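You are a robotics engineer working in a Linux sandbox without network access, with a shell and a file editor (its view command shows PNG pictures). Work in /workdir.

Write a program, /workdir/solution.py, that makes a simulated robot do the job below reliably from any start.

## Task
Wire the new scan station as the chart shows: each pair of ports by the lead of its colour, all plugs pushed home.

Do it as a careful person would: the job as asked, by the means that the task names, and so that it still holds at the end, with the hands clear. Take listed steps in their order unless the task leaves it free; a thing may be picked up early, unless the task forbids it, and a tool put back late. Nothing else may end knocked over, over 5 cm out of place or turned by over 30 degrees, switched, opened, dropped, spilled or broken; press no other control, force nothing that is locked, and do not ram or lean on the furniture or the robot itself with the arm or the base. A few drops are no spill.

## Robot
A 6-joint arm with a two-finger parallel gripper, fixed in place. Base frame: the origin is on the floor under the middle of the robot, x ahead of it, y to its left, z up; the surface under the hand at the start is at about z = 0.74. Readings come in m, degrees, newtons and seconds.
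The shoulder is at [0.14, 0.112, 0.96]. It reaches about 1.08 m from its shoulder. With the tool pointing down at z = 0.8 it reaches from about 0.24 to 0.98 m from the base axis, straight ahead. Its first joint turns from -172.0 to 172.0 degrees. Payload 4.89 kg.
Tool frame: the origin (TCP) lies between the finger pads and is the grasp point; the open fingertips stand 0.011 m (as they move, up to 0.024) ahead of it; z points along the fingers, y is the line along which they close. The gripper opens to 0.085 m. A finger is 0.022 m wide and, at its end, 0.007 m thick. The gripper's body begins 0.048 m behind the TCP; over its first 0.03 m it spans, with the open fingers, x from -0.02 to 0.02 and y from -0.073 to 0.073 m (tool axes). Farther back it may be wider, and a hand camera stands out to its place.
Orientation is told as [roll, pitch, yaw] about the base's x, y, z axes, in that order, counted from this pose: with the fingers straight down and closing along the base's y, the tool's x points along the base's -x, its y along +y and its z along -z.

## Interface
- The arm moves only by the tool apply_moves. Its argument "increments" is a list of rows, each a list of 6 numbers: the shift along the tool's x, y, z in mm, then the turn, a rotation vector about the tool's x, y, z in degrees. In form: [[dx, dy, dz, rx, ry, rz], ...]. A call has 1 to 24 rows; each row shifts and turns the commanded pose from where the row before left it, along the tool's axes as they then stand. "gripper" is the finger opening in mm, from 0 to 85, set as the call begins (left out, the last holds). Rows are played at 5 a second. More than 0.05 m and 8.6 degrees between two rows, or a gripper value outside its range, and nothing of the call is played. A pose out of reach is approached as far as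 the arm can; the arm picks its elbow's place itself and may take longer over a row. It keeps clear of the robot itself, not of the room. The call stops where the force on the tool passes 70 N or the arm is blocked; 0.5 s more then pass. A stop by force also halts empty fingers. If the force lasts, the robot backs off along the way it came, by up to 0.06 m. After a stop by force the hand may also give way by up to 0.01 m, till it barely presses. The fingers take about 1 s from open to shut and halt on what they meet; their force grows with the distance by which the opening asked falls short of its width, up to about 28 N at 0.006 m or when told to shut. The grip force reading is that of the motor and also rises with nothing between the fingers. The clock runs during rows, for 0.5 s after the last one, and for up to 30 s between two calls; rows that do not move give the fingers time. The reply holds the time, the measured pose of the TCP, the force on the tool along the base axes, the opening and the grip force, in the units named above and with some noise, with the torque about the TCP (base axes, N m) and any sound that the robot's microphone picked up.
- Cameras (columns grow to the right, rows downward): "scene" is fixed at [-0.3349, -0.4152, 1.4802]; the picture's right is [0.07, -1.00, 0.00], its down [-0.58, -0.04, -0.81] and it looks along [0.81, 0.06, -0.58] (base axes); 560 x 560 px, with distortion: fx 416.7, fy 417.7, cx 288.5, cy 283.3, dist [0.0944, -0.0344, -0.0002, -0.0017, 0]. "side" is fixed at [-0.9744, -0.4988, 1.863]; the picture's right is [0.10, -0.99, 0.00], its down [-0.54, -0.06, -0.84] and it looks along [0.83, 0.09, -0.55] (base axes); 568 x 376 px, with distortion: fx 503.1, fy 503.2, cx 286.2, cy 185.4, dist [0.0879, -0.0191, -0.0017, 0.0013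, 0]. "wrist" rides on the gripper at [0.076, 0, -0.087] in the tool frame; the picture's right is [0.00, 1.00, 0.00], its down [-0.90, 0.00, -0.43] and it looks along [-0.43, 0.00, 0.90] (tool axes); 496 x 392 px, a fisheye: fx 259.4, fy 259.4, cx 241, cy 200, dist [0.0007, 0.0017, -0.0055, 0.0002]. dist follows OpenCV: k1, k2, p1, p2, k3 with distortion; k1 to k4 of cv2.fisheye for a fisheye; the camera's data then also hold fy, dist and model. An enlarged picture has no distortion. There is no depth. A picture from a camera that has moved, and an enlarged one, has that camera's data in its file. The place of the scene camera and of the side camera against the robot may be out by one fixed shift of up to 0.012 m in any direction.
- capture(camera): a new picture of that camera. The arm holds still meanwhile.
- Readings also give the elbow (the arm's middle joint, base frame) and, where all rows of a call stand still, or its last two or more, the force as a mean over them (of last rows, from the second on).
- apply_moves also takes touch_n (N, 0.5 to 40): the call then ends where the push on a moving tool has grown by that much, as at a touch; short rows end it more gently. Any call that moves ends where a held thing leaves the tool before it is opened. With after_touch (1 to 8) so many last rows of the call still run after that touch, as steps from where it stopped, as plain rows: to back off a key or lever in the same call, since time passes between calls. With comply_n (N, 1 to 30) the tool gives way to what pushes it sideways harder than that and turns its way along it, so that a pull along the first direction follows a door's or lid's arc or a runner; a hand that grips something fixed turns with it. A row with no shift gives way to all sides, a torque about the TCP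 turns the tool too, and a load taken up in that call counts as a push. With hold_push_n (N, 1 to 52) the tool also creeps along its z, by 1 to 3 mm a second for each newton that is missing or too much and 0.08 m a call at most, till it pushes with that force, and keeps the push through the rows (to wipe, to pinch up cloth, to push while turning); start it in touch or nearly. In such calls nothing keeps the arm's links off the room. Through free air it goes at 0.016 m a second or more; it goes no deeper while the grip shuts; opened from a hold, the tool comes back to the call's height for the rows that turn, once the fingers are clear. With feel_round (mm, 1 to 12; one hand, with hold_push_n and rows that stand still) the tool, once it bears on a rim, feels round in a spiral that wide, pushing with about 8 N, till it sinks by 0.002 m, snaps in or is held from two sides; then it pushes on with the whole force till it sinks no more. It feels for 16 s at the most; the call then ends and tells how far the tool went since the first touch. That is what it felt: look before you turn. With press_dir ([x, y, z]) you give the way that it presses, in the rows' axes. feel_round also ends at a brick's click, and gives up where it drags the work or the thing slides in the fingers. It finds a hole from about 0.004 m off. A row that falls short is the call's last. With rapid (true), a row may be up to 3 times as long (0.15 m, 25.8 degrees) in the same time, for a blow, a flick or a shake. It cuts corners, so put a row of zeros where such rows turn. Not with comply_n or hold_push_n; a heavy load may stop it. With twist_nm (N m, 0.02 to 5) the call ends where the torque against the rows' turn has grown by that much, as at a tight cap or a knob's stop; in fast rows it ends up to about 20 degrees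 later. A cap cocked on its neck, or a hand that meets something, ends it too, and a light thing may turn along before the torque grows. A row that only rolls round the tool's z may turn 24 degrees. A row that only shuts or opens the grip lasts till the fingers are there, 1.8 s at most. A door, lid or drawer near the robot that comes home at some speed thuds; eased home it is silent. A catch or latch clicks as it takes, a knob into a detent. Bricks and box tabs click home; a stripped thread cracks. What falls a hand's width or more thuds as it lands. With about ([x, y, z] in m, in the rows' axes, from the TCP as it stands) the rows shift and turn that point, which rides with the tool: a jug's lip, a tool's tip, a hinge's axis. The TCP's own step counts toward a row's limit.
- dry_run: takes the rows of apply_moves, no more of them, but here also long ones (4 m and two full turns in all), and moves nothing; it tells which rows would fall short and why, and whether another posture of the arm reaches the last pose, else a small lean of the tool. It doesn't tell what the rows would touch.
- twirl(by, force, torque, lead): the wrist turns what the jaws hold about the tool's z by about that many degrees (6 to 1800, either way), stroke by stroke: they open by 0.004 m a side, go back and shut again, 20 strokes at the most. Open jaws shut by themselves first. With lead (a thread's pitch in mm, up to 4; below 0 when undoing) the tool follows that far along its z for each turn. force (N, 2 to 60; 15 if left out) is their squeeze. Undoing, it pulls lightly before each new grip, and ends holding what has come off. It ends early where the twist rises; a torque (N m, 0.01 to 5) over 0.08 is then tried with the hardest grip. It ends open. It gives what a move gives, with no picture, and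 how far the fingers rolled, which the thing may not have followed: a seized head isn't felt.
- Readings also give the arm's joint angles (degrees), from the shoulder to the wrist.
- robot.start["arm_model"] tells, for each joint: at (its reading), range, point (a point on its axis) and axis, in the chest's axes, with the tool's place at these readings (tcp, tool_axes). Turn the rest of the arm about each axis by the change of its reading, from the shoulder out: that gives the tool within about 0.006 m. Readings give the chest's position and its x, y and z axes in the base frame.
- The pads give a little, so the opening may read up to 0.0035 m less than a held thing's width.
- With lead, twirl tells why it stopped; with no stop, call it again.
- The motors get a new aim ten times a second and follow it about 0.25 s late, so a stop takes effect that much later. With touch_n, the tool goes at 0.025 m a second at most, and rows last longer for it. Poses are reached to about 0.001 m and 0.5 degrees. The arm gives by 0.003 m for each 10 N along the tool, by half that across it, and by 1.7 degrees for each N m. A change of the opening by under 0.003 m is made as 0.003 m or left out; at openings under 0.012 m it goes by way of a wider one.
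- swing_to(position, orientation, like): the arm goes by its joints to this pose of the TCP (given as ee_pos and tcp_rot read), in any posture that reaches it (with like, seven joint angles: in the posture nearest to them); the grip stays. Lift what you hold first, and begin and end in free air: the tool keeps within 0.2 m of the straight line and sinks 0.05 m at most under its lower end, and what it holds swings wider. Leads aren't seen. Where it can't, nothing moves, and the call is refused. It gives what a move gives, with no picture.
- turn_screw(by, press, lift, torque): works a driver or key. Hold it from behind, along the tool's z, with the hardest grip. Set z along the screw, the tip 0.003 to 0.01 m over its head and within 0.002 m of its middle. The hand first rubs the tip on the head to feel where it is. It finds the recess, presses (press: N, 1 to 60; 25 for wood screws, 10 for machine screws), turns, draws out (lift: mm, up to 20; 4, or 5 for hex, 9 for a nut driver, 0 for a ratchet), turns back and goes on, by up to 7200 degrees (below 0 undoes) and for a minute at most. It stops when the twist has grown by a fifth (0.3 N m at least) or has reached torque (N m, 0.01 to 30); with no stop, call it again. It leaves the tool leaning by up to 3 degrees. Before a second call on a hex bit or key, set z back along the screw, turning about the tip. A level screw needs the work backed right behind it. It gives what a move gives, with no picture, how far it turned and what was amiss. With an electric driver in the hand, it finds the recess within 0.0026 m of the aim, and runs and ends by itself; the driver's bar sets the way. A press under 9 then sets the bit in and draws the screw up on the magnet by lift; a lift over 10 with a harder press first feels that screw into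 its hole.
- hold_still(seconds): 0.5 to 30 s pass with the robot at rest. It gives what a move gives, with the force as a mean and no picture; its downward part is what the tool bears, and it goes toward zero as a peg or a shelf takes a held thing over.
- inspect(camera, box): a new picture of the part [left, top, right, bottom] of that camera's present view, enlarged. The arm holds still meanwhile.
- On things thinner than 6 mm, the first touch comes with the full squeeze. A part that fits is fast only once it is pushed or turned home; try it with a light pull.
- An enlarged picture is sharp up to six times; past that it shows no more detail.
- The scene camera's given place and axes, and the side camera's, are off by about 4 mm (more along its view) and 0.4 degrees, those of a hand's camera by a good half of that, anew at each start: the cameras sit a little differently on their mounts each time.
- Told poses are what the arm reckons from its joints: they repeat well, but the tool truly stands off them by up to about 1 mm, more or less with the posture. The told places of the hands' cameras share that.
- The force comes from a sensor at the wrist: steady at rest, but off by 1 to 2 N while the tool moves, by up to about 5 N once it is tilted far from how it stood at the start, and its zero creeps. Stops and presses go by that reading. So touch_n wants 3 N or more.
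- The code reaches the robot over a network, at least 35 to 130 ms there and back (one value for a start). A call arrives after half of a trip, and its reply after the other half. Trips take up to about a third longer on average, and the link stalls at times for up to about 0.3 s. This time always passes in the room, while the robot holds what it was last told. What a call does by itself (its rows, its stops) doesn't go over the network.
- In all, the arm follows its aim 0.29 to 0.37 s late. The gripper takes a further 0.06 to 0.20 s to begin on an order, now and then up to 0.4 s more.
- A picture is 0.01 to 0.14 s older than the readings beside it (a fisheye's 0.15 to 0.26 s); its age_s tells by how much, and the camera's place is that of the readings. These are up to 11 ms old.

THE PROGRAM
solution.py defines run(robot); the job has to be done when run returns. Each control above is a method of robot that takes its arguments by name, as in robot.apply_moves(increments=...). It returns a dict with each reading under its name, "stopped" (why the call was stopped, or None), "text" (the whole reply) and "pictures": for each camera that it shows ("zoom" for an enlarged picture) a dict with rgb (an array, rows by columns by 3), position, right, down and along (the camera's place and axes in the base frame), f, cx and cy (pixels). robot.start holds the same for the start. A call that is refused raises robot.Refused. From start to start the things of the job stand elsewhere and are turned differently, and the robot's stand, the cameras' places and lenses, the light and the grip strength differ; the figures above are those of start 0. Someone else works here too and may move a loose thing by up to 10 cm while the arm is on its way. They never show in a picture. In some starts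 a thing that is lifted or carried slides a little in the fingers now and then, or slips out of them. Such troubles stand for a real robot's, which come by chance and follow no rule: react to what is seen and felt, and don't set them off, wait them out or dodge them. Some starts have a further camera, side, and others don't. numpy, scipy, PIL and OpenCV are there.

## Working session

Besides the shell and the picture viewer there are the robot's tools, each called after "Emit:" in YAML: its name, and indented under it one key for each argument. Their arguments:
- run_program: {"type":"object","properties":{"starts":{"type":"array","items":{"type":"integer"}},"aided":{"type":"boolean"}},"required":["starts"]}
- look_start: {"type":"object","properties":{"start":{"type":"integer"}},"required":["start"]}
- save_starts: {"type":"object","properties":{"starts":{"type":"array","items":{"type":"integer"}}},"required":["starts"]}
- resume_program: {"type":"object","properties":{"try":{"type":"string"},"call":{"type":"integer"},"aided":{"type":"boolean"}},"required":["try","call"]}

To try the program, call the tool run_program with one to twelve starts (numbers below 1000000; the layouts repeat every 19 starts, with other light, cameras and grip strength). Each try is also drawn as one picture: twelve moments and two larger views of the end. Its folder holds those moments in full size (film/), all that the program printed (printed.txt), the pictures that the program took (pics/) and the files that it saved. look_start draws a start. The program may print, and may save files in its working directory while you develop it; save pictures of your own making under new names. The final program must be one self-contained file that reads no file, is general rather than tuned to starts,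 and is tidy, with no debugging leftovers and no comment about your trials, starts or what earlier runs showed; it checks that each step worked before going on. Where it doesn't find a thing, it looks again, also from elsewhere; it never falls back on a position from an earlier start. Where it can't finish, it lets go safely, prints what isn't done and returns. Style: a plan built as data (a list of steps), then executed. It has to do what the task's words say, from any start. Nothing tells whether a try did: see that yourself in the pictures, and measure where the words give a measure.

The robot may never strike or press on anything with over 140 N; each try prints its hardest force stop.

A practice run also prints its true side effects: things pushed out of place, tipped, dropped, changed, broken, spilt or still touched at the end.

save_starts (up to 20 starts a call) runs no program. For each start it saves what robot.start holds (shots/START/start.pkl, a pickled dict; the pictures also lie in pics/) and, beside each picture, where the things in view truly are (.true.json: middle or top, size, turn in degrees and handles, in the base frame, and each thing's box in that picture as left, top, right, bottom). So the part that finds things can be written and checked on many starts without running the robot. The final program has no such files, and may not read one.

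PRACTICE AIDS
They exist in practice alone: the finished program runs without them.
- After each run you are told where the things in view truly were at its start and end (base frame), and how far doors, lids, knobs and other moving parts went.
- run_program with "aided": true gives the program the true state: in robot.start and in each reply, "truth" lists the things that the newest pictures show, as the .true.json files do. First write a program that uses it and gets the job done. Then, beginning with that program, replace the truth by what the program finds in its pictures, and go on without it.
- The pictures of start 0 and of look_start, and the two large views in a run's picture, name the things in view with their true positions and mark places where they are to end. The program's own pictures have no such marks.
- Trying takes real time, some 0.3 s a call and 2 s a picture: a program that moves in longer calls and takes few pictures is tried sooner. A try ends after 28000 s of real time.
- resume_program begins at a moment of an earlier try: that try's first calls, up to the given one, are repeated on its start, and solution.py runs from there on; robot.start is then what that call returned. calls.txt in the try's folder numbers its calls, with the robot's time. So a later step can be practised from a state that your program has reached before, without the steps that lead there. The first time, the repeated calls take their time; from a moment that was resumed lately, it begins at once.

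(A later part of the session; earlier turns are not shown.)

View /workdir/tmp/m.png

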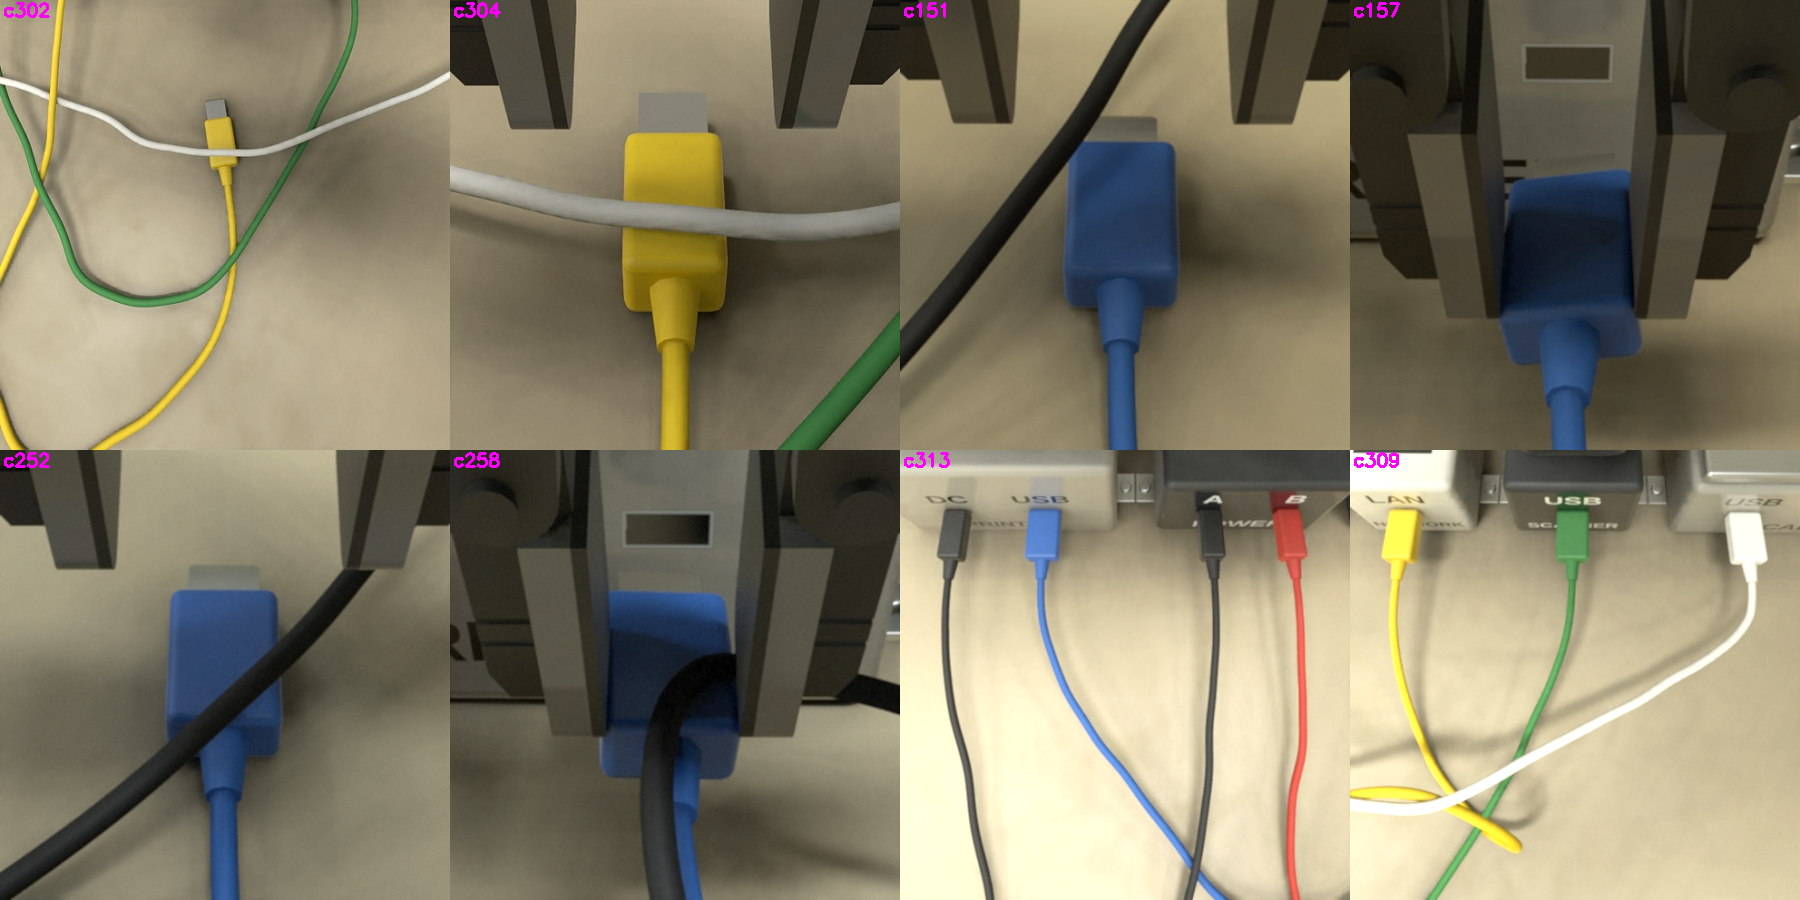

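```bash
cd /workdir && ls && wc -l src/*.py && cat src/a_base.py src/b_station.py
```

```text
base.py
build.sh
endv.py
geo.py
lay.py
lib.py
mkresume.py
mont.py
pic.py
pics
pv.py
rp.py
runs
shots
solution.py
src
src_009
start0
summ.py
sv.py
t1.py
t10.py
t11.py
t12.py
t2.py
t3.py
t4.py
t5.py
t6.py
t7.py
t8.py
t9.py
tmp
viz.py
  193 src/a_base.py
   73 src/b_station.py
   82 src/c_ports.py
  249 src/d_plugs.py
  108 src/e_chart.py
  118 src/e_table.py
  120 src/f_hand.py
  218 src/g_room.py
  392 src/m_main.py
   53 src/z_debug.py
 1606 total
"""Wires the scan station as its chart shows.

The program finds the row of devices, measures the ports with the hand camera, reads the
chart, and then plugs the leads in one plug at a time. Lengths are in metres. The station
frame has its origin on the table under the port TERMINAL 2, x to the right along the
fronts, y into the devices and z up.
"""
import functools
import itertools
from collections import Counter
from dataclasses import dataclass

import cv2
import numpy as np
from PIL import Image, ImageDraw, ImageFont
from scipy import ndimage
from scipy.optimize import least_squares, linear_sum_assignment
from scipy.spatial.distance import cdist
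from scipy.spatial.transform import Rotation

MM = 0.001
UP = np.array([0.0, 0.0, 1.0])
TABLE_Z = 0.74
TABLE_X, TABLE_Y = (-0.62, 0.68), (-0.335, -0.003)


# --------------------------------------------------------------------------- the things

@dataclass(frozen=True)
class Kind:
    """Measures of a type of plug and of the opening that takes it."""
    name: str
    width: float
    height: float
    tip: float
    tip_size: tuple
    hole: tuple


DC = Kind("DC", 13 * MM, 13 * MM, 10 * MM, (5.5 * MM, 5.5 * MM), (6.6 * MM, 6.6 * MM))
USB = Kind("USB", 18 * MM, 11 * MM, 9 * MM, (12 * MM, 4.5 * MM), (13.2 * MM, 5.7 * MM))
LAN = Kind("LAN", 16 * MM, 14 * MM, 13 * MM, (11.7 * MM, 8 * MM), (12.9 * MM, 9.2 * MM))
BODY = 28 * MM
BOOT = 10 * MM
CABLE = 4 * MM


@dataclass(frozen=True)
class Port:
    """A port: its name on the chart, its place along the fronts, and its device's shade."""
    name: str
    kind: Kind
    x: float
    dark: bool


@dataclass(frozen=True)
class Lead:
    """A lead and the two ports that the chart gives it, the left one first."""
    colour: str
    ports: tuple

    @property
    def kind(self):
        return self.ports[0].kind


PORT_HEIGHT = 40 * MM
PORTS = (
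    Port("PRINTER DC", DC, -350 * MM, False), Port("PRINTER USB", USB, -300 * MM, False),
    Port("POWER A", DC, -207 * MM, True), Port("POWER B", DC, -163 * MM, True),
    Port("TERMINAL DC", DC, -84 * MM, True), Port("TERMINAL 1", USB, -42 * MM, True),
    Port("TERMINAL 2", USB, 0.0, True), Port("TERMINAL 3", USB, 42 * MM, True),
    Port("TERMINAL LAN", LAN, 84 * MM, True), Port("NETWORK LAN", LAN, 168 * MM, False),
    Port("SCANNER USB", USB, 263 * MM, True), Port("SCALE USB", USB, 360 * MM, False))

# Housings as left, right, front, back and top in mm, then their grey value.
HOUSINGS = (
    (-390, -260, 0, 165, 90, 120), (-380, -270, 15, 125, 122, 45), (-233, -137, 0, 120, 74, 45),
    (-110, 110, 0, 85, 74, 45), (136, 200, 0, 86, 74, 200), (227, 299, 0, 96, 74, 40),
    (325, 465, 0, 150, 84, 90))


# ---------------------------------------------------------------------------- geometry

@dataclass
class Pose:
    """A place and three axes (the columns of R)."""
    p: np.ndarray
    R: np.ndarray

    def __mul__(self, other):
        return Pose(self.p + self.R @ other.p, self.R @ other.R)

    def __call__(self, points):
        return np.asarray(points, float) @ self.R.T + self.p

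    def inverse(self):
        return Pose(-self.R.T @ self.p, self.R.T)

    def nudged(self, step):
        """Shifted (mm) and turned (degrees) along its own axes."""
        step = np.asarray(step, float)
        return self * Pose(step[:3] * MM, Rotation.from_rotvec(np.radians(step[3:])).as_matrix())

    def shifted(self, shift):
        return Pose(self.p + shift, self.R)


HERE = Pose(np.zeros(3), np.eye(3))


def turn(axis, degrees):
    return Rotation.from_euler(axis, degrees, degrees=True).as_matrix()


def unit(v):
    v = np.asarray(v, float)
    return v / np.maximum(np.linalg.norm(v, axis=-1, keepdims=True), 1e-12)


def box_corners(low, high):
    return np.array(list(itertools.product(*zip(low, high))))


def grey(rgb):
    return cv2.cvtColor(np.asarray(rgb, np.float32), cv2.COLOR_RGB2GRAY)


def blur(image, sigma):
    return cv2.GaussianBlur(image, (0, 0), sigma)


class View:
    """A picture with its camera; the pose's axes are right, down and along."""

    def __init__(self, picture, pose=None):
        self.picture = picture
        self.rgb = np.asarray(picture["rgb"], np.float32)
        self.pose = pose or Pose(np.array(picture["position"], float),
                                 np.array([picture[k] for k in ("right", "down", "along")], float).T)

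    def at(self, pose):
        return View(self.picture, pose)

    def pixels(self, points, pose=None):
        pose, pic = pose or self.pose, self.picture
        x, y, z = np.moveaxis((np.asarray(points, float) - pose.p) @ pose.R, -1, 0)
        if pic.get("model") == "fisheye":
            r = np.hypot(x, y) + 1e-12
            t = np.arctan2(r, z)
            scale = t * np.polyval([*pic["dist"][::-1], 1], t * t) / r
            a, b = np.where(t < 1.1, x * scale, 9), y * scale
        else:
            z = np.maximum(z, 1e-6)
            a, b = x / z, y / z
            if pic.get("model"):
                k1, k2, p1, p2, k3 = pic["dist"]
                r2 = np.minimum(a * a + b * b, 1.5)
                scale = np.polyval([k3, k2, k1, 1], r2)
                a, b = (a * scale + 2 * p1 * a * b + p2 * (r2 + 2 * a * a),
                        b * scale + 2 * p2 * a * b + p1 * (r2 + 2 * b * b))
        return np.stack([pic["f"] * a + pic["cx"], pic.get("fy", pic["f"]) * b + pic["cy"]], -1)

    def holds(self, uv, margin=0):
        rows, cols = self.rgb.shape[:2]
        return ((uv[..., 0] >= margin) & (uv[..., 0] <= cols - 1 - margin)
                & (uv[..., 1] >= margin) & (uv[..., 1] <= rows - 1 - margin))

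    def plane(self, corner, right, down, shape, image=None):
        """The picture laid onto a plane's grid, and where it covers that grid."""
        rows, cols = np.indices(shape)
        uv = self.pixels(corner + cols[..., None] * right + rows[..., None] * down)
        return sample(self.rgb if image is None else image, uv), self.holds(uv)


def sample(image, uv):
    uv = np.clip(uv, -9999, 9999).astype(np.float32)
    return cv2.remap(image, uv[..., 0], uv[..., 1], cv2.INTER_LINEAR, borderMode=cv2.BORDER_REPLICATE)


def peak(scores):
    """The highest score with its column and row, to a fraction of a cell."""
    _, best, _, (x, y) = cv2.minMaxLoc(scores)
    if not (0 < x < scores.shape[1] - 1 and 0 < y < scores.shape[0] - 1):
        return -1.0, np.array([x, y], float)
    lines = (scores[y, x - 1:x + 2], scores[y - 1:y + 2, x])
    return best, np.array([x, y]) + [0.5 * (a - c) / min(a - 2 * b + c, -1e-9) for a, b, c in lines]


class Trouble(Exception):
    """A step that did not work."""


# ------------------------------------------------------------------ finding the station

def station_marks():
    """Points on the housings and on the table round them, with their look (shade, tan)."""
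    marks = []
    for left, right, front, back, top, shade in HOUSINGS:
        xs = np.arange(left + 12, right - 11, 20)
        higher = [h for h in HOUSINGS if h[4] > top]
        for x, y in itertools.product(xs, np.arange(front + 12, back - 11, 30)):
            if not any(h[0] - 15 < x < h[1] + 15 and h[2] - 15 < y < h[3] + 40 for h in higher):
                marks.append((x, y, top, shade, 0))
        if front == 0:
            marks += [(x, 0, z, 0.75 * shade, 0.2) for x in xs for z in (20, 55)]
    marks += [(x, y, z, 25, 0) for x in range(-80, 81, 32) for y, z in ((105, 130), (120, 200))]
    marks += [(x, y, 0, 135, 1) for x in range(-480, 561, 30) for y in (-22, -60, -200)]
    marks += [(x, y, 0, 135, 1) for x in (-470, 560) for y in range(0, 121, 30)]
    marks = np.array(marks, float)
    return marks[:, :3] * MM, np.stack([np.log(marks[:, 3]), marks[:, 4]], 1)


def station_scores(view, centre, reach, cell, yaws):
    """How well the picture fits the station at each yaw and cell (x, y) round the centre."""
    points, looks = station_marks()
    pad, size = int(0.7 / cell), 2 * int(reach / cell) + 1
    total = size + 2 * pad
    rgb = blur(view.rgb, 1.0) + 6
    look = np.dstack([np.log(grey(rgb)), np.clip((rgb[..., 0] - rgb[..., 2]) / rgb.sum(2), -0.05, 0.2),
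                      np.ones(rgb.shape[:2], np.float32)])
    if view.picture.get("model") == "fisheye":
        look[int(0.58 * len(look)):, :, 2] = 0
    layers = {}
    for z in set(points[:, 2]):
        corner = np.array([*(centre[:2] - (total // 2) * cell), TABLE_Z + z])
        image, seen = view.plane(corner, np.array([0, cell, 0]), np.array([cell, 0, 0]), (total, total), look)
        seen = (seen & (image[..., 2] > 0.99)).astype(np.float32)[..., None]
        image = (image[..., :2] - [4.3, 0.05]).astype(np.float32) * seen
        layers[z] = np.dstack([image, image * image, seen])
    kinds, members = np.unique(looks, axis=0, return_inverse=True)
    scores = []
    for yaw in yaws:
        cells = np.rint((points @ turn("z", yaw).T)[:, :2] / cell).astype(int) + pad
        sums = np.zeros((len(kinds), size, size, 5), np.float32)
        for (i, j), z, member in zip(cells, points[:, 2], members.ravel()):
            sums[member] += layers[z][i:i + size, j:j + size]
        count = sums[..., 4:].sum(0) + 1e-6
        weights = kinds[:, None, None, :].astype(np.float32)
        mean, model = sums[..., :2].sum(0) / count, (sums[..., 4:] * weights).sum(0) / count
        spread = sums[..., 2:4].sum(0) / count - mean ** 2
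        model_spread = (sums[..., 4:] * weights ** 2).sum(0) / count - model ** 2
        joint = (sums[..., :2] * weights).sum(0) / count - mean * model
        fit = joint / np.sqrt((np.abs(spread) + [0.02, 1e-4]) * (np.abs(model_spread) + 0.02))
        scores.append(fit.mean(-1) * count[..., 0] / len(points))
    return np.array(scores)


def search_station(views, centre, reach, cell, yaws):
    """The station's pose that fits the pictures best, and its mean score."""
    scores = sum(station_scores(view, centre, reach, cell, yaws) for view in views)
    k, i, j = np.unravel_index(np.argmax(scores), scores.shape)
    x, y = centre[:2] + (np.array([i, j]) - scores.shape[1] // 2) * cell
    return Pose(np.array([x, y, TABLE_Z]), turn("z", yaws[k])), scores[k, i, j] / len(views)


def yaw_of(R):
    return np.degrees(np.arctan2(R[1, 0], R[0, 0]))


def rough_station(views, near=None):
    """Searches all round the robot, unless a pose is known, and then more finely."""
    near = near or search_station(views, np.zeros(3), 1.05, 0.02, np.arange(0, 360, 4.0))[0]
    return search_station(views, near.p, 0.05, 0.004, yaw_of(near.R) + np.arange(-5, 5.1, 0.5))
```

```bash
cd /workdir && cat src/c_ports.py src/d_plugs.py
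```

```text
# ------------------------------------------------------------------ measuring the ports

def port_place(port):
    return np.array([port.x, 0.0, PORT_HEIGHT])


def port_template(port, cell, softness):
    """A port as seen from the front: a dark opening in a light rim."""
    half = [int((size / 2 + 1.8 * MM) / cell) for size in port.kind.hole]
    x, y = np.meshgrid(*[(np.arange(8 * n + 4) - 4 * n - 1.5) * cell / 4 for n in half])
    width, height = port.kind.hole
    if port.kind is DC:
        out = np.hypot(x, y) - width / 2
    else:
        out = np.maximum(abs(x) - width / 2, abs(y) - height / 2)
    image = np.where(out < 0, 0, np.where(out < 0.7 * MM, 1, 0.1 if port.dark else 1)).astype(np.float32)
    image = cv2.resize(image, (2 * half[0] + 1, 2 * half[1] + 1), interpolation=cv2.INTER_AREA)
    return blur(image, softness / cell)


def port_scores(view, station, port, reach, cell, softness):
    """How much each spot of the front within reach of the port's place looks like that port."""
    template = port_template(port, cell, softness)
    n = int(reach / cell)
    rows, cols = n + template.shape[0] // 2, n + template.shape[1] // 2
    corner = station(port_place(port) + [-cols * cell, 0, rows * cell])
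    image, _ = view.plane(corner, station.R[:, 0] * cell, -station.R[:, 2] * cell, (2 * rows + 1, 2 * cols + 1))
    return cv2.matchTemplate(blur(grey(image), 0.5 * softness / cell), template, cv2.TM_CCOEFF_NORMED)


def find_port(view, station, port, reach):
    """The port's place on the front in the base frame, or None if it does not show."""
    cell = 0.15 * MM
    if not view.holds(view.pixels(station(port_place(port))), 12):
        return None
    scores = port_scores(view, station, port, reach, cell, 0.3 * MM)
    score, spot = peak(scores)
    x, y = (spot - len(scores) // 2) * cell
    return station(port_place(port) + [x, 0, -y]) if score > 0.62 else None


def match_row(view, station):
    """Moves a rough pose of the station to where the whole row of ports fits the picture."""
    cell, reach = 0.4 * MM, 45 * MM
    dx, dy, yaw = np.meshgrid(np.arange(-24, 24.1, 0.8) * MM, np.arange(-20, 20.1, 0.8) * MM,
                              np.radians(np.arange(-3, 3.1, 0.3)), indexing="ij")
    eye = station.inverse()(view.pose.p)
    ports = [port for port in PORTS if view.holds(view.pixels(station(port_place(port))), 35)]
    total = 0
    for port in ports:
        scores = port_scores(view, station, port, reach, cell, 0.6 * MM)
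        scale = -eye[1] / (dy + yaw * port.x - eye[1])
        x = eye[0] + (port.x + dx - eye[0]) * scale - port.x
        z = (PORT_HEIGHT - eye[2]) * (scale - 1)
        spots = np.stack([x, -z], -1).reshape(len(dx), -1, 2) / cell + len(scores) // 2
        total = total + sample(scores, spots).ravel()
    if len(ports) < 4 or total.max() < 0.55 * len(ports):
        return None
    best = np.argmax(total)
    return station.nudged([dx.flat[best] / MM, dy.flat[best] / MM, 0, 0, 0, np.degrees(yaw.flat[best])])


def adjust(station, views, sightings):
    """Fits the station's pose and the hand camera's error on its mount to sighted ports.

    Each view also gets a small shift of its own, as the arm stands a little off its readings.
    Returns the station, the camera's correction and those shifts (base frame).
    """
    def unpack(x):
        shifts = x[10:].reshape(-1, 3) * MM
        return station.nudged([*x[:3], 0, 0, x[3]]), HERE.nudged(x[4:10]), shifts

    def misfit(x):
        pose, fix, shifts = unpack(x)
        errors = [(view.pixels(pose([port_place(port) for port in seen]), (view.pose * fix).shifted(shift))
                   - list(seen.values())).ravel() / 0.3
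                  for view, seen, shift in zip(views, sightings, shifts) if seen]
        return np.concatenate([*errors, x[:4] / [30, 30, 0.7, 5], x[4:7] / 2.0, x[7:10] / 0.25, x[10:] / 0.4])

    return unpack(least_squares(misfit, np.zeros(10 + 3 * len(views)), loss="soft_l1").x)


# -------------------------------------------------------------------- seeing the plugs
# A plug's frame has its origin in the middle of the body, x toward the tip and z up.

# Tints as log(red / green) and log(blue / green), counted from the table's tint.
TINTS = {"blue": (-0.45, 0.67), "green": (-0.62, -0.31), "red": (0.86, 0.10), "yellow": (0.08, -0.95)}
NEUTRAL = np.array([-0.075, 0.17])
COLOURS = ("black", "blue", "red", "green", "yellow", "white")
ROUNDING = 2 * MM


def ramp(values, low, high):
    return np.clip((values - low) / (high - low), 0, 1).astype(np.float32)


def tint_and_shade(rgb, table):
    """Tint and log brightness of pixels, with the table's colour taken as plain."""
    logs = np.log(rgb * (table.mean(-1, keepdims=True) / table) + 6)
    return logs[..., [0, 2]] - logs[..., 1:2], logs.mean(-1)


def tinted(tint, colour):
    """How surely each tint is that of a coloured lead."""
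    strength = np.linalg.norm(TINTS[colour])
    along = tint @ np.array(TINTS[colour]) / strength
    least = 0.36 if colour == "blue" else 0.18
    return ramp(along, least, least + 0.16) * ramp(along / (np.linalg.norm(tint, axis=-1) + 1e-6), 0.8, 0.9)


def colour_maps(view):
    """For a view from above: how surely each pixel shows each lead, and the table's colour."""
    rgb = blur(view.rgb, 0.8)
    top = np.zeros(rgb.shape[:2], np.uint8)
    x = np.clip(view.pose.p[0] + np.array([-0.4, 0.4]), *TABLE_X)
    corners = view.pixels([(x[i], TABLE_Y[j], 0) for i, j in ((0, 0), (1, 0), (1, 1), (0, 1))])
    cv2.fillConvexPoly(top, np.clip(corners, -9999, 9999).astype(np.int32), 1)
    overall = np.median(rgb[top > 0], 0) + 1
    tint, _ = tint_and_shade(rgb, overall)
    bare = top * (np.linalg.norm(tint, axis=-1) < 0.2) * (tint @ unit(NEUTRAL) < 0.09)
    bare = cv2.erode(cv2.medianBlur(bare, 3), np.ones((3, 3), np.uint8)).astype(np.float32)[..., None]
    sums = blur(np.dstack([rgb * bare, bare]), 7 * MM * view.picture["f"] / view.pose.p[2])
    table = (sums[..., :3] + 0.01 * overall) / (sums[..., 3:] + 0.01)
    tint, shade = tint_and_shade(rgb, table)
    shade = shade - np.log(table.mean(-1) + 6)
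    maps = {colour: tinted(tint, colour) for colour in TINTS}
    neutral = ramp(np.linalg.norm(tint - NEUTRAL, axis=-1), 0.24, 0.15)
    neutral *= 1 - cv2.dilate(maps["blue"], np.ones((5, 5), np.uint8))
    maps["black"] = neutral * ramp(tint[..., 1] - 0.12 * shade, 0.08, 0.16) * ramp(shade, -0.08, -0.28)
    maps["white"] = neutral * ramp(tint[..., 1], 0.0, 0.06) * ramp(shade, 0.08, 0.22)
    return np.dstack([maps[colour] for colour in COLOURS]), overall


def plug_template(kind, heading, cell):
    """Weights that sum to one over a plug and its cord lying free, and to less elsewhere."""
    n = int(46 * MM / cell)
    y, x = np.mgrid[-n:n + 1, -n:n + 1] * cell
    along, across = np.moveaxis(np.dstack([x, y]) @ turn("z", heading)[:2, :2], -1, 0)
    across, side = abs(across), kind.width / 2
    body = (abs(along) < BODY / 2) & (across < side)
    cord = (along < -BODY / 2) & (along > -42 * MM) & (across < CABLE / 2)
    beside = (abs(along) < BODY / 2 + 5 * MM) & (across > side + MM) & (across < side + 5 * MM)
    ends = (abs(abs(along) - BODY / 2 - 3.5 * MM) < 2.5 * MM) & (across > 4.5 * MM) & (across < side + MM)
    ahead = (along > BODY / 2 + kind.tip + 2 * MM) & (along < 42 * MM) & (across < 3 * MM)
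    zones = ((body, 0.8), (cord, 0.2), (beside, -0.3), (ends, -0.12), (ahead, -0.1))
    return sum(zone * (weight / zone.sum()) for zone, weight in zones).astype(np.float32)


def spot_plugs(chance, kind, cell, count):
    """The likeliest plugs in a map of one colour, as (score, column, row, heading)."""
    headings = np.arange(0, 360, 7.5)
    scores = np.array([cv2.filter2D(chance, -1, plug_template(kind, heading, cell),
                                    borderType=cv2.BORDER_CONSTANT) for heading in headings])
    best, found = scores.max(0), []
    for _ in range(count):
        row, col = np.unravel_index(np.argmax(best), best.shape)
        if best[row, col] < 0.45:
            break
        found.append((best[row, col], col, row, headings[np.argmax(scores[:, row, col])]))
        mask = (plug_template(kind, found[-1][3], cell) > 0).astype(np.uint8)
        rows, cols = np.nonzero(cv2.dilate(mask, np.ones((int(10 * MM / cell),) * 2, np.uint8)))
        best[np.clip(rows + row - len(mask) // 2, 0, best.shape[0] - 1),
             np.clip(cols + col - len(mask) // 2, 0, best.shape[1] - 1)] = 0
    return found


def outline(kind, eye):
    """Points where sight lines from the eye graze a plug, and the way outward at each."""
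    half = np.array([BODY, kind.width, kind.height]) / 2 - ROUNDING
    marks = []
    for axis, first, second in itertools.product(range(3), (-1, 1), (-1, 1)):
        others = [k for k in range(3) if k != axis]
        corner = np.zeros(3)
        corner[others] = half[others] * [first, second]
        if np.sum((eye - corner)[others] * [first, second] > 0) == 1:
            way = np.eye(3)[axis]
            out = unit(np.cross(way, eye - corner))
            out *= np.sign(out @ np.sign(corner))
            marks += [(corner + t * half[axis] * way + ROUNDING * out, out)
                      for t in np.linspace(-1, 1, int(2 * half[axis] / MM) + 1)]
    for corner in box_corners(-half, half):
        side = unit(np.cross([1, 0, 0], eye - corner))
        for angle in np.radians(np.arange(11.25, 360, 22.5)):
            out = np.cos(angle) * side + np.sin(angle) * unit(np.cross(side, eye - corner))
            if np.all(out * corner > 0):
                marks.append((corner + ROUNDING * out, out))

    def behind_boot(point):
        sight = unit(point - eye)
        nearest = point - sight * (point[1:] @ sight[1:]) / (sight[1:] @ sight[1:])
        return point[0] < -half[0] and nearest[0] < 0 and np.linalg.norm(nearest[1:]) < 4.0 * MM

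    marks = [mark for mark in marks if not behind_boot(mark[0])]
    side = unit(np.cross([1, 0, 0], eye))
    for back, sign in itertools.product([*np.arange(1, 9.5, 1.0), *np.arange(11.5, 18, 1.5)], (-1, 1)):
        radius = (3.8 - 0.1 * back) * MM if back < BOOT / MM else CABLE / 2
        point = np.array([-BODY / 2 - back * MM, 0, 0]) + sign * radius * side
        line = point + unit(point - eye) * np.arange(-30, 31)[:, None] * MM
        if not np.all(abs(line) < half + ROUNDING + 0.5 * MM, axis=1).any():
            marks.append((point, sign * side))
    return np.array(marks).transpose(1, 0, 2)


class PlugPicture:
    """A close view, prepared for finding the edges of a lead's plug.

    hidden lists where its body shows no edge: a direction in its frame and the cosine round that.
    """
    STEP = 0.1 * MM

    def __init__(self, view, lead, table, hidden=()):
        self.view, self.colour, self.kind, self.hidden = view, lead.colour, lead.kind, hidden
        self.rgb = blur(view.rgb, 0.7)
        tint = tint_and_shade(blur(view.rgb, 1.2), table)[0]
        self.chance = tinted(tint, lead.colour) if lead.colour in TINTS else tint @ NEUTRAL / (NEUTRAL @ NEUTRAL)

    def edges(self, pose, reach):
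        """Looks across the outline of a plug at this pose, as far as reach to either side.

        Returns how far each outline point moves outward (m) per mm and degree of a nudge,
        and along each line both how much it looks like the plug's edge and the raw slope.
        """
        view = self.view
        points, outward = outline(self.kind, pose.inverse()(view.pose.p))
        for direction, limit in self.hidden:
            free = (outward @ direction < limit) | (points[:, 0] < -BODY / 2)
            points, outward = points[free], outward[free]
        uv = view.pixels(pose(points))
        normal = (view.pixels(pose(points + outward * self.STEP)) - uv)
        pixel = self.STEP / np.linalg.norm(normal, axis=1).mean()
        motion = np.stack([np.sum((view.pixels(pose.nudged(nudge)(points)) - uv) * normal, 1)
                           for nudge in np.eye(6)], 1) * self.STEP / np.sum(normal ** 2, 1)[:, None]
        lines = uv[:, None] + normal[:, None] * np.arange(-int(reach / self.STEP), int(reach / self.STEP) + 1)[:, None]
        asides = [normal[:, None, ::-1] * [k, -k] for k in range(-4, 5, 2)]
        rgb, chance = (np.mean([sample(image, lines + aside) for aside in asides], 0)
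                       for image in (self.rgb, self.chance.astype(np.float32)))
        sharp, soft = max(0.5 * pixel / self.STEP, 0.7), max(3 * pixel, 0.6 * MM) / self.STEP
        slope = (ndimage.gaussian_filter1d(rgb, sharp, 1, order=1, mode="nearest")
                 - ndimage.gaussian_filter1d(rgb, soft, 1, order=1, mode="nearest"))
        level = ndimage.gaussian_filter1d(rgb.mean(-1), soft, 1, mode="nearest") + 15
        size = np.linalg.norm(slope, axis=2)
        contrast = size / level * pixel / self.STEP
        drop = -2.5 * soft * ndimage.gaussian_filter1d(chance, soft, 1, order=1, mode="nearest")
        if self.colour in TINTS:
            likeness = ramp(drop, 0.1, 0.5)
        else:
            expected = slope.mean(-1) * (1 if self.colour == "black" else -1) > 0
            likeness = np.where(expected, 1, 0.35 if self.colour == "black" else 0.6) * (0.7 + 0.3 * ramp(drop, 0, 0.5))
        crest = size / (ndimage.maximum_filter1d(size, 2 * int(0.6 * soft) + 1, 1) + 1e-6)
        self.drawn = uv, pixel  # DEV
        return motion, likeness * crest * contrast / (contrast + 0.025) * view.holds(lines, 2), size


@dataclass(frozen=True)
class Doubt:
    """By how much a pose is usually out and at the most, as three shifts (mm) and turns (degrees)."""
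    usual: tuple
    most: tuple


FROM_ABOVE = Doubt((3, 3, 0.1, 0.3, 0.3, 5), (6, 4.5, 0, 0, 0, 9))
ON_TABLE = Doubt((1, 1, 0.5, 2, 1.2, 1.5), (4, 3, 5, 18, 16, 5))
IN_HAND = Doubt((0.7, 0.5, 0.5, 1, 1.5, 0.8), (9, 1.5, 5, 18, 14, 3))
IN_PORT = Doubt((2, 1, 0.2, 1, 0.5, 3), (9, 3, 0, 0, 0, 9))
SIDES = (((0, 1, 0), 0.75), ((0, -1, 0), 0.75))
FRONT = (((1, 0, 0), 0.3),)


def fit_plug(picture, prior, doubt):
    """Fits a plug's pose to its outline, first over grids of nudges and then finely.

    Returns the pose and the share of the outline that lies on an edge.
    """
    step, cell = np.zeros(6), PlugPicture.STEP

    def unusual(x):
        return np.log1p((x / doubt.usual) ** 2)

    for axes, counts, share in (((1, 5, 3), (31, 19, 7), 1), ((0, 2, 4), (45, 17, 17), 1),
                                ((1, 5, 3), (15, 11, 7), 0.3), ((0, 2, 4), (21, 13, 13), 0.25)):
        motion, likeness, _ = picture.edges(prior.nudged(step), 12 * MM * share)
        likeness = ndimage.maximum_filter1d(likeness, 5 if share == 1 else 3, 1)
        grid = list(itertools.product(*[np.unique(np.linspace(-share, share, count) * doubt.most[axis])
                                        for axis, count in zip(axes, counts)]))
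        nudges = np.zeros((len(grid), 6))
        nudges[:, axes] = grid
        length = likeness.shape[1]
        places = np.clip(np.rint(nudges @ motion.T / cell).astype(int) + length // 2, 0, length - 1)
        scores = likeness[np.arange(len(motion)), places].sum(1) - 0.8 * unusual(step + nudges).sum(1)
        step = step + nudges[np.argmax(scores)]
    loose = np.array(doubt.most) > 0
    for _ in range(2):
        motion, likeness, size = picture.edges(prior.nudged(step), 2.5 * MM)
        motion, each = motion * loose, np.arange(len(motion))
        offsets = np.arange(likeness.shape[1]) - likeness.shape[1] // 2
        best = np.clip(np.argmax(likeness * np.exp(-0.5 * (offsets / 5) ** 2), 1), 1, len(offsets) - 2)
        before, here, after = (size[each, best + k] for k in (-1, 0, 1))
        between = np.clip(0.5 * (before - after) / np.minimum(before - 2 * here + after, -1e-6), -1, 1)
        gaps, weights = (offsets[best] + between) * cell, ramp(likeness[each, best], 0.1, 0.5)

        def misfit(x):
            miss = (motion @ x[:6] + x[6] * MM - gaps) / (0.2 * MM)
            return np.r_[0.6 * weights * np.sign(miss) * np.sqrt(np.log1p(miss ** 2)),
                         np.sign(step + x[:6]) * np.sqrt(unusual(step + x[:6])), x[6] / 0.2]

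        *nudge, bloom = least_squares(misfit, np.zeros(7), max_nfev=40).x
        step = step + nudge
    fitting = weights * (abs(motion @ nudge + bloom * MM - gaps) < 0.45 * MM)
    picture.bloom = bloom  # DEV
    picture.part = fitting  # DEV
    return prior.nudged(step), fitting.mean()


def best_fit(picture, priors, doubt):
    """Fits from one prior after the other till a fit is good; a later one has to be clearly better."""
    best = None
    for prior in priors:
        fit = fit_plug(picture, prior, doubt)
        if best is None or fit[1] > best[1] + 0.08:
            best = fit
        if best[1] > 0.88:
            break
    return best


def propped(plug, eye):
    """A plug as it was seen from the eye, flat at first and then as its cord may prop it up."""
    way = (eye - plug.p) / (eye - plug.p)[2]
    return [plug.shifted(way * rise * MM).nudged([0, 0, 0, 0, droop, 0])
            for rise, droop in ((0, 0), (3, 14), (7, 28), (9, -10), (15, 15), (22, 0), (22, 28), (33, 3))]
```

```bash
cd /workdir && cat src/e_table.py src/f_hand.py src/z_debug.py
```

```text
# ------------------------------------------------------------------- the map of the table

def plug_at(port, standoff=None):
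    """The pose of a plug that is home in a port, or whose tip stands off from it by so much."""
    back = 0.0 if standoff is None else port.kind.tip + standoff
    return Pose(port_place(port) - [0, BODY / 2 + back, 0], turn("z", 90))


def lying(place, heading, thickness):
    """The pose of a plug or a piece of cord that lies flat on the table."""
    return Pose(np.array([place[0], place[1], thickness / 2]), turn("z", heading))


def cord_height(points, ports):
    """How high a cord's top is at these points, as it hangs from the ports down to the table."""
    heights = np.full(len(points), CABLE)
    for port in ports:
        share = ramp(np.hypot(points[:, 0] - port.x, points[:, 1] + BODY + BOOT), 0, 0.17)
        heights = np.maximum(heights, CABLE + (PORT_HEIGHT - CABLE / 2) * np.cos(share * np.pi / 2) ** 2)
    return heights


class TableMap:
    """The leads' colours laid onto the table in front of the devices, from views from above."""
    CORNER = np.array([TABLE_X[0], TABLE_Y[0], 9 * MM])
    SHAPE = (332, 1300)

    def __init__(self, views, leads, plugged):
        self.plugged = dict(plugged)
        self.maps = np.zeros((*self.SHAPE, len(COLOURS)), np.float32)
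        self.eyes = np.zeros((*self.SHAPE, 3))
        rows, cols = np.indices(self.SHAPE)
        nearest, tables = np.full(self.SHAPE, np.inf), []
        for view in views:
            maps, table = colour_maps(view)
            tables.append(table)
            for port in plugged:
                half = np.array([BODY, port.kind.width, port.kind.height]) / 2 + 3 * MM
                fill(maps, view.pixels(plug_at(port)(box_corners(-half, half))))
            uv = view.pixels(self.CORNER + np.dstack([cols, rows, 0 * rows]) * MM)
            col, row = self.cell(view.pose.p)
            distance = np.where(view.holds(uv), np.hypot(cols - col, rows - row), np.inf)
            take, nearest = distance < nearest, np.minimum(distance, nearest)
            self.maps[take] = np.dstack([sample(maps[..., k], uv) for k in range(len(COLOURS))])[take]
            self.eyes[take] = view.pose.p
        self.table = np.median(tables, 0)
        self.spots = {lead: self.spot(lead, len(set(lead.ports) - set(plugged))) for lead in leads}
        for lead, colour in itertools.product(leads, ("black", "white")):
            half = np.array([BODY, lead.kind.width, 0]) / 2 + [3 * MM, 3 * MM, 0]
            corners = box_corners(-half if colour != lead.colour else half * [1, -1, 0], half + [lead.kind.tip, 0, 0])
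            for plug in self.plugs(lead):
                fill(self.maps[..., COLOURS.index(colour)], self.cell(plug(corners)))

    def cell(self, points):
        return (np.asarray(points)[..., :2] - self.CORNER[:2]) / MM

    def of(self, colour):
        return self.maps[..., COLOURS.index(colour)].copy()

    def spot(self, lead, count):
        """The scores and poses of up to so many of a lead's plugs on the table, the likeliest first."""
        chance = self.of(lead.colour)
        rows, cols = np.nonzero(cv2.blur(chance, (9, 9)) > 0.55)
        if not count or not len(rows):
            return []
        top, left = max(rows.min() - 50, 0), max(cols.min() - 50, 0)
        window = np.s_[top:rows.max() + 50, left:cols.max() + 50]
        hidden = self.maps[window].max(-1) - chance[window]
        spots = spot_plugs(chance[window] + 0.4 * hidden, lead.kind, MM, count)
        dbg(" spots", lead.colour, [round(float(s[0]), 2) for s in spots])
        return [(score, lying(self.CORNER[:2] + np.array([col + left, row + top]) * MM, heading, lead.kind.height))
                for score, col, row, heading in spots]

    def plugs(self, lead, faint=False):
        """The loose plugs of a lead that show well, or also those that show only faintly."""
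        return [plug for score, plug in self.spots[lead] if faint or score > 0.6]

    def cord(self, lead, plug):
        """Follows the cord from a loose plug; returns poses along it that point toward the plug."""
        chance = blur(self.of(lead.colour), 1.2)
        poses = [plug.nudged([-(BODY / 2 + BOOT) / MM, 0, 0, 0, 0, 0])]
        bends = np.arange(-30, 31, 5)
        for _ in range(24):
            turned = [poses[-1].nudged([0, 0, 0, 0, 0, bend]) for bend in bends]
            behind = np.array([pose(np.outer([-3, -6, -9, -12], [MM, 0, 0])) for pose in turned])
            scores = sample(chance, self.cell(behind)).mean(1) - 0.003 * abs(bends)
            if scores.max() < 0.3:
                break
            best = turned[np.argmax(scores)]
            poses.append(lying(best([-6 * MM, 0, 0]), yaw_of(best.R), CABLE))
        return poses[1:]

    def points(self, lead, plug=None, cord=(), cords=True):
        """Points on what shows of a lead, or of its plugs alone, leaving out one plug and a stretch of its cord."""
        mask = (blur(self.of(lead.colour), 0.8) > 0.5).astype(np.uint8)
        if plug is not None:
            col, row = self.cell(plug.p).astype(int)
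            sight = self.eyes[row, col] - plug.p
            smear = 3.5 * MM + 9 * MM * np.hypot(*sight[:2]) / sight[2]
            half = np.array([BODY / 2 + lead.kind.tip + smear, lead.kind.width / 2 + smear, 0])
            fill(mask, self.cell(plug(box_corners(-half - [20 * MM, 0, 0], half))))
        for piece in cord:
            fill(mask, self.cell(piece(box_corners([-22 * MM, -5 * MM, 0], [6 * MM, 5 * MM, 0]))))
        bodies = cv2.morphologyEx(mask, cv2.MORPH_OPEN, cv2.getStructuringElement(cv2.MORPH_ELLIPSE, (10, 10)))
        rows, cols = 2 * np.array(np.nonzero((mask if cords else bodies)[::2, ::2]))
        points, eyes = self.CORNER + np.c_[cols, rows, 0 * rows] * MM, self.eyes[rows, cols]
        heights = np.where(bodies[rows, cols], lead.kind.height,
                           cord_height(points, [port for port in lead.ports if port in self.plugged]))
        return eyes + (points - eyes) * ((eyes[:, 2] - heights) / (eyes[:, 2] - points[:, 2]))[:, None]


def fill(image, corners):
    """Blanks the part of an image that lies between the corners."""
    mask = np.zeros(image.shape[:2], np.uint8)
    cv2.fillConvexPoly(mask, cv2.convexHull(np.rint(np.clip(corners, -9999, 9999)).astype(np.int32)), 1)
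    image[mask > 0] = 0

# ----------------------------------------------------------------------------- the hand

DOWN = np.diag([-1.0, 1.0, -1.0])
STILL = [0.0] * 6
FAST, CARRY, CAREFUL = 45 * MM, 22 * MM, 8 * MM
FINGERTIP = 24 * MM


def hand_axes(heading, tilt):
    """Fingers down, the camera behind them, leaning so that they point ahead by tilt (degrees)."""
    return turn("z", heading) @ turn("y", -tilt) @ DOWN


class Hand:
    """The arm, its gripper and its camera, driven by poses in a working frame."""

    def __init__(self, robot):
        self.robot = robot
        self.base, self.fix = HERE, HERE
        self.heard = set()
        self.take(robot.start)
        self.lens = View(robot.start["pictures"]["wrist"])
        self.mount = self.pose.inverse() * self.lens.pose
        chest = Pose(np.array(robot.start["chest position"]), np.array(robot.start["chest axes"]).T)
        self.shoulder = chest(robot.start["arm_model"]["point"][0])

    def work_in(self, frame):
        """Makes a frame, given in the present working frame, the working frame."""
        self.base = frame.inverse() * self.base
        self.pose = frame.inverse() * self.pose

    def take(self, reply):
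        axes = Rotation.from_euler("xyz", reply["tcp_rot"], degrees=True).as_matrix() @ DOWN
        self.pose = self.base * Pose(np.array(reply["ee_pos"], float), axes)
        self.force = self.base.R @ reply["ft_force"]
        self.opening = reply["gripper_width"]
        self.stopped = reply["stopped"]
        self.listen(reply)

    def listen(self, reply):
        self.heard |= {sound for sound in ("snap", "pop") if sound in str(reply.get("heard"))}

    @property
    def camera(self):
        return self.pose * self.mount * self.fix

    def slack(self, pose):
        """How much farther the arm could stretch with the tool at this pose."""
        wrist = pose([0, 0, -0.242]) - self.base(self.shoulder)
        return 0.817 - np.hypot(np.sqrt(max(wrist[:2] @ wrist[:2] - 0.13 ** 2, 0)) - 0.1, wrist[2])

    def within_reach(self, pose):
        """The pose, drawn toward the robot as far as the arm needs."""
        inward = unit((self.base(self.shoulder) - pose.p) * [1, 1, 0])
        return pose.shifted(inward * max(0, 1.1 * (0.02 - self.slack(pose))))

    def rows(self, path, step):
        """Rows that lead along straight lines through the poses of the path."""
        rows, at = [], self.pose
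        for goal in path:
            spin = Rotation.from_matrix(at.R.T @ goal.R).as_rotvec()
            shift = goal.p - at.p
            count = int(max(np.linalg.norm(shift) / step, np.degrees(np.linalg.norm(spin)) / 7)) + 1
            for k in range(count):
                axes = at.R @ Rotation.from_rotvec(spin * k / count).as_matrix()
                rows.append([float(v) / count for v in (*(axes.T @ shift / MM), *np.degrees(spin))])
            at = goal
        return rows

    def play(self, rows, **options):
        """Plays the rows and tells whether they ran to their end."""
        for first in range(0, len(rows), 24):
            self.take(self.robot.apply_moves(increments=rows[first:first + 24], **options))
            if self.stopped:
                return False
        return True

    def go(self, *path, step=FAST, within=4 * MM, opening=None):
        """Moves through free air and checks that the hand got there."""
        options = {} if opening is None else {"gripper": float(opening / MM)}
        for _ in range(3):
            if not self.play(self.rows(path, step) + [STILL] * 2, **options):
                raise Trouble(f"a move was stopped: {self.stopped}")
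            miss = np.linalg.norm(self.pose.p - path[-1].p)
            if miss <= within:
                return
            path, step = path[-1:], min(step, CARRY)
        if miss > within + 3 * MM:
            raise Trouble("a pose is out of reach")

    def shift(self, shift, step, **options):
        """Shifts the commanded pose, also under load; tells whether it ran to its end."""
        return self.play(self.rows([self.pose.shifted(shift)], step) + [STILL] * 2, **options)

    def grip(self, opening):
        self.play([STILL] * 4, gripper=float(opening / MM))

    def view(self, reply, name):
        self.listen(reply)
        view = View(reply["pictures"][name])
        return view.at(self.base * view.pose * self.fix)

    def picture(self):
        return self.view(self.robot.capture(camera="wrist"), "wrist")

    def zoom(self, point, radius):
        """An enlarged picture of what lies within the radius of a point."""
        rows, cols = self.lens.rgb.shape[:2]
        angle = np.arctan2(radius, np.linalg.norm(point - self.camera.p))
        half = np.clip(self.lens.picture["f"] * angle, 41, rows / 2 - 1)
        u, v = np.clip(self.lens.pixels(point, self.camera), half, [cols - half, rows - half])
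        box = [int(value) for value in (u - half, v - half, u + half, v + half)]
        return self.view(self.robot.inspect(camera="wrist", box=box), "zoom")

    def facing(self, point, axes, distance, below=0.0):
        """The pose from which the camera sees the point that many degrees below its middle."""
        mount = self.mount * self.fix
        sight = axes @ mount.R @ turn("x", -below)[:, 2]
        return self.within_reach(Pose(point - sight * distance - axes @ mount.p, axes))


# DEV-ONLY recorder
import json as _json, time as _time, traceback as _tb
import sys as _sys
DBG = _sys.stdout
_SHOWN = []
LABELS = []
class _Rec:
    def __init__(s, robot):
        s.robot = robot; s.start = robot.start; s.Refused = robot.Refused; s.log = [("start", {}, s.strip(robot.start))]; s.last = robot.start; s.npic = 0; s.time = 0
    def strip(s, r):
        r = dict(r)
        if r.get("pictures"): r["pictures"] = {c: {k: v for k, v in p.items() if k != "rgb"} for c, p in r["pictures"].items()}
        return r
    def __getattr__(s, name):
        def call(**kw):
            r = getattr(s.robot, name)(**kw); s.log.append((name, kw, s.strip(r))); s.last = r; s.time = r.get('time', s.time)
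            if r.get("pictures"): s.npic += 1
            return r
        return call
_run = run
def run(robot):
    global REC, DBG
    REC = _Rec(robot)
    if getattr(robot, "offline", False) is not True: DBG = open("dbg.txt", "w")
    try:
        _run(REC)
    finally:
        if getattr(robot, "offline", False) is not True:
            with open("log.json", "w") as f: _json.dump(REC.log, f, default=lambda o: np.asarray(o).tolist())
            SAVE_SHOWN("")
def SAVE_SHOWN(prefix):
    for k in range(0, len(_SHOWN), 24):
        ims = _SHOWN[k:k + 24]; ims = ims + [0 * ims[0]] * (-len(ims) % 6)
        cv2.imwrite(f"{prefix}fits{k // 24}.png", np.vstack([np.hstack(ims[i:i + 6]) for i in range(0, len(ims), 6)])[..., ::-1])
def dbg(*a):
    with np.printoptions(suppress=True, linewidth=200):
        print(f"[c{len(REC.log) - 1} t{REC.time:.0f}]", *[np.round(x, 2) if isinstance(x, (np.ndarray, float, np.floating)) else x for x in a], file=DBG)
    DBG.flush()
def ANG(R):
    return np.round(Rotation.from_matrix(R).as_euler('ZYX', degrees=True), 1)
def SHOW(P, pose, label=None):
    v = P.view; im = np.clip(255 * (v.rgb * 1.4 / 255) ** 0.75, 0, 255).astype(np.uint8).copy()
    uv, pixel = P.drawn
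    c = v.pixels(pose.p); r = 0.032 / pixel; s = 150 / r
    im = cv2.warpAffine(im, np.array([[s, 0, 150 - s * c[0]], [0, s, 150 - s * c[1]]]), (300, 300), flags=cv2.INTER_CUBIC)
    to = lambda q: np.clip((q - c) * s + 150, -999, 999)
    for q, ww in zip(to(uv), P.part): cv2.circle(im, (int(q[0] * 16), int(q[1] * 16)), 14, (0, 255, 255) if ww > 0.5 else (255, 0, 255), -1, cv2.LINE_AA, 4)
    k = P.kind; tip = [(BODY / 2 + k.tip, a * k.tip_size[0] / 2, b * k.tip_size[1] / 2) for a, b in ((1, 1), (1, -1), (-1, -1), (-1, 1))]
    cv2.polylines(im, [(to(v.pixels(pose(tip))) * 16).astype(np.int32)], True, (255, 128, 0), 1, cv2.LINE_AA, 4)
    cv2.putText(im, label or f"c{len(REC.log) - 1}", (3, 14), 0, 0.5, (255, 0, 255), 1)
    _SHOWN.append(im)
```

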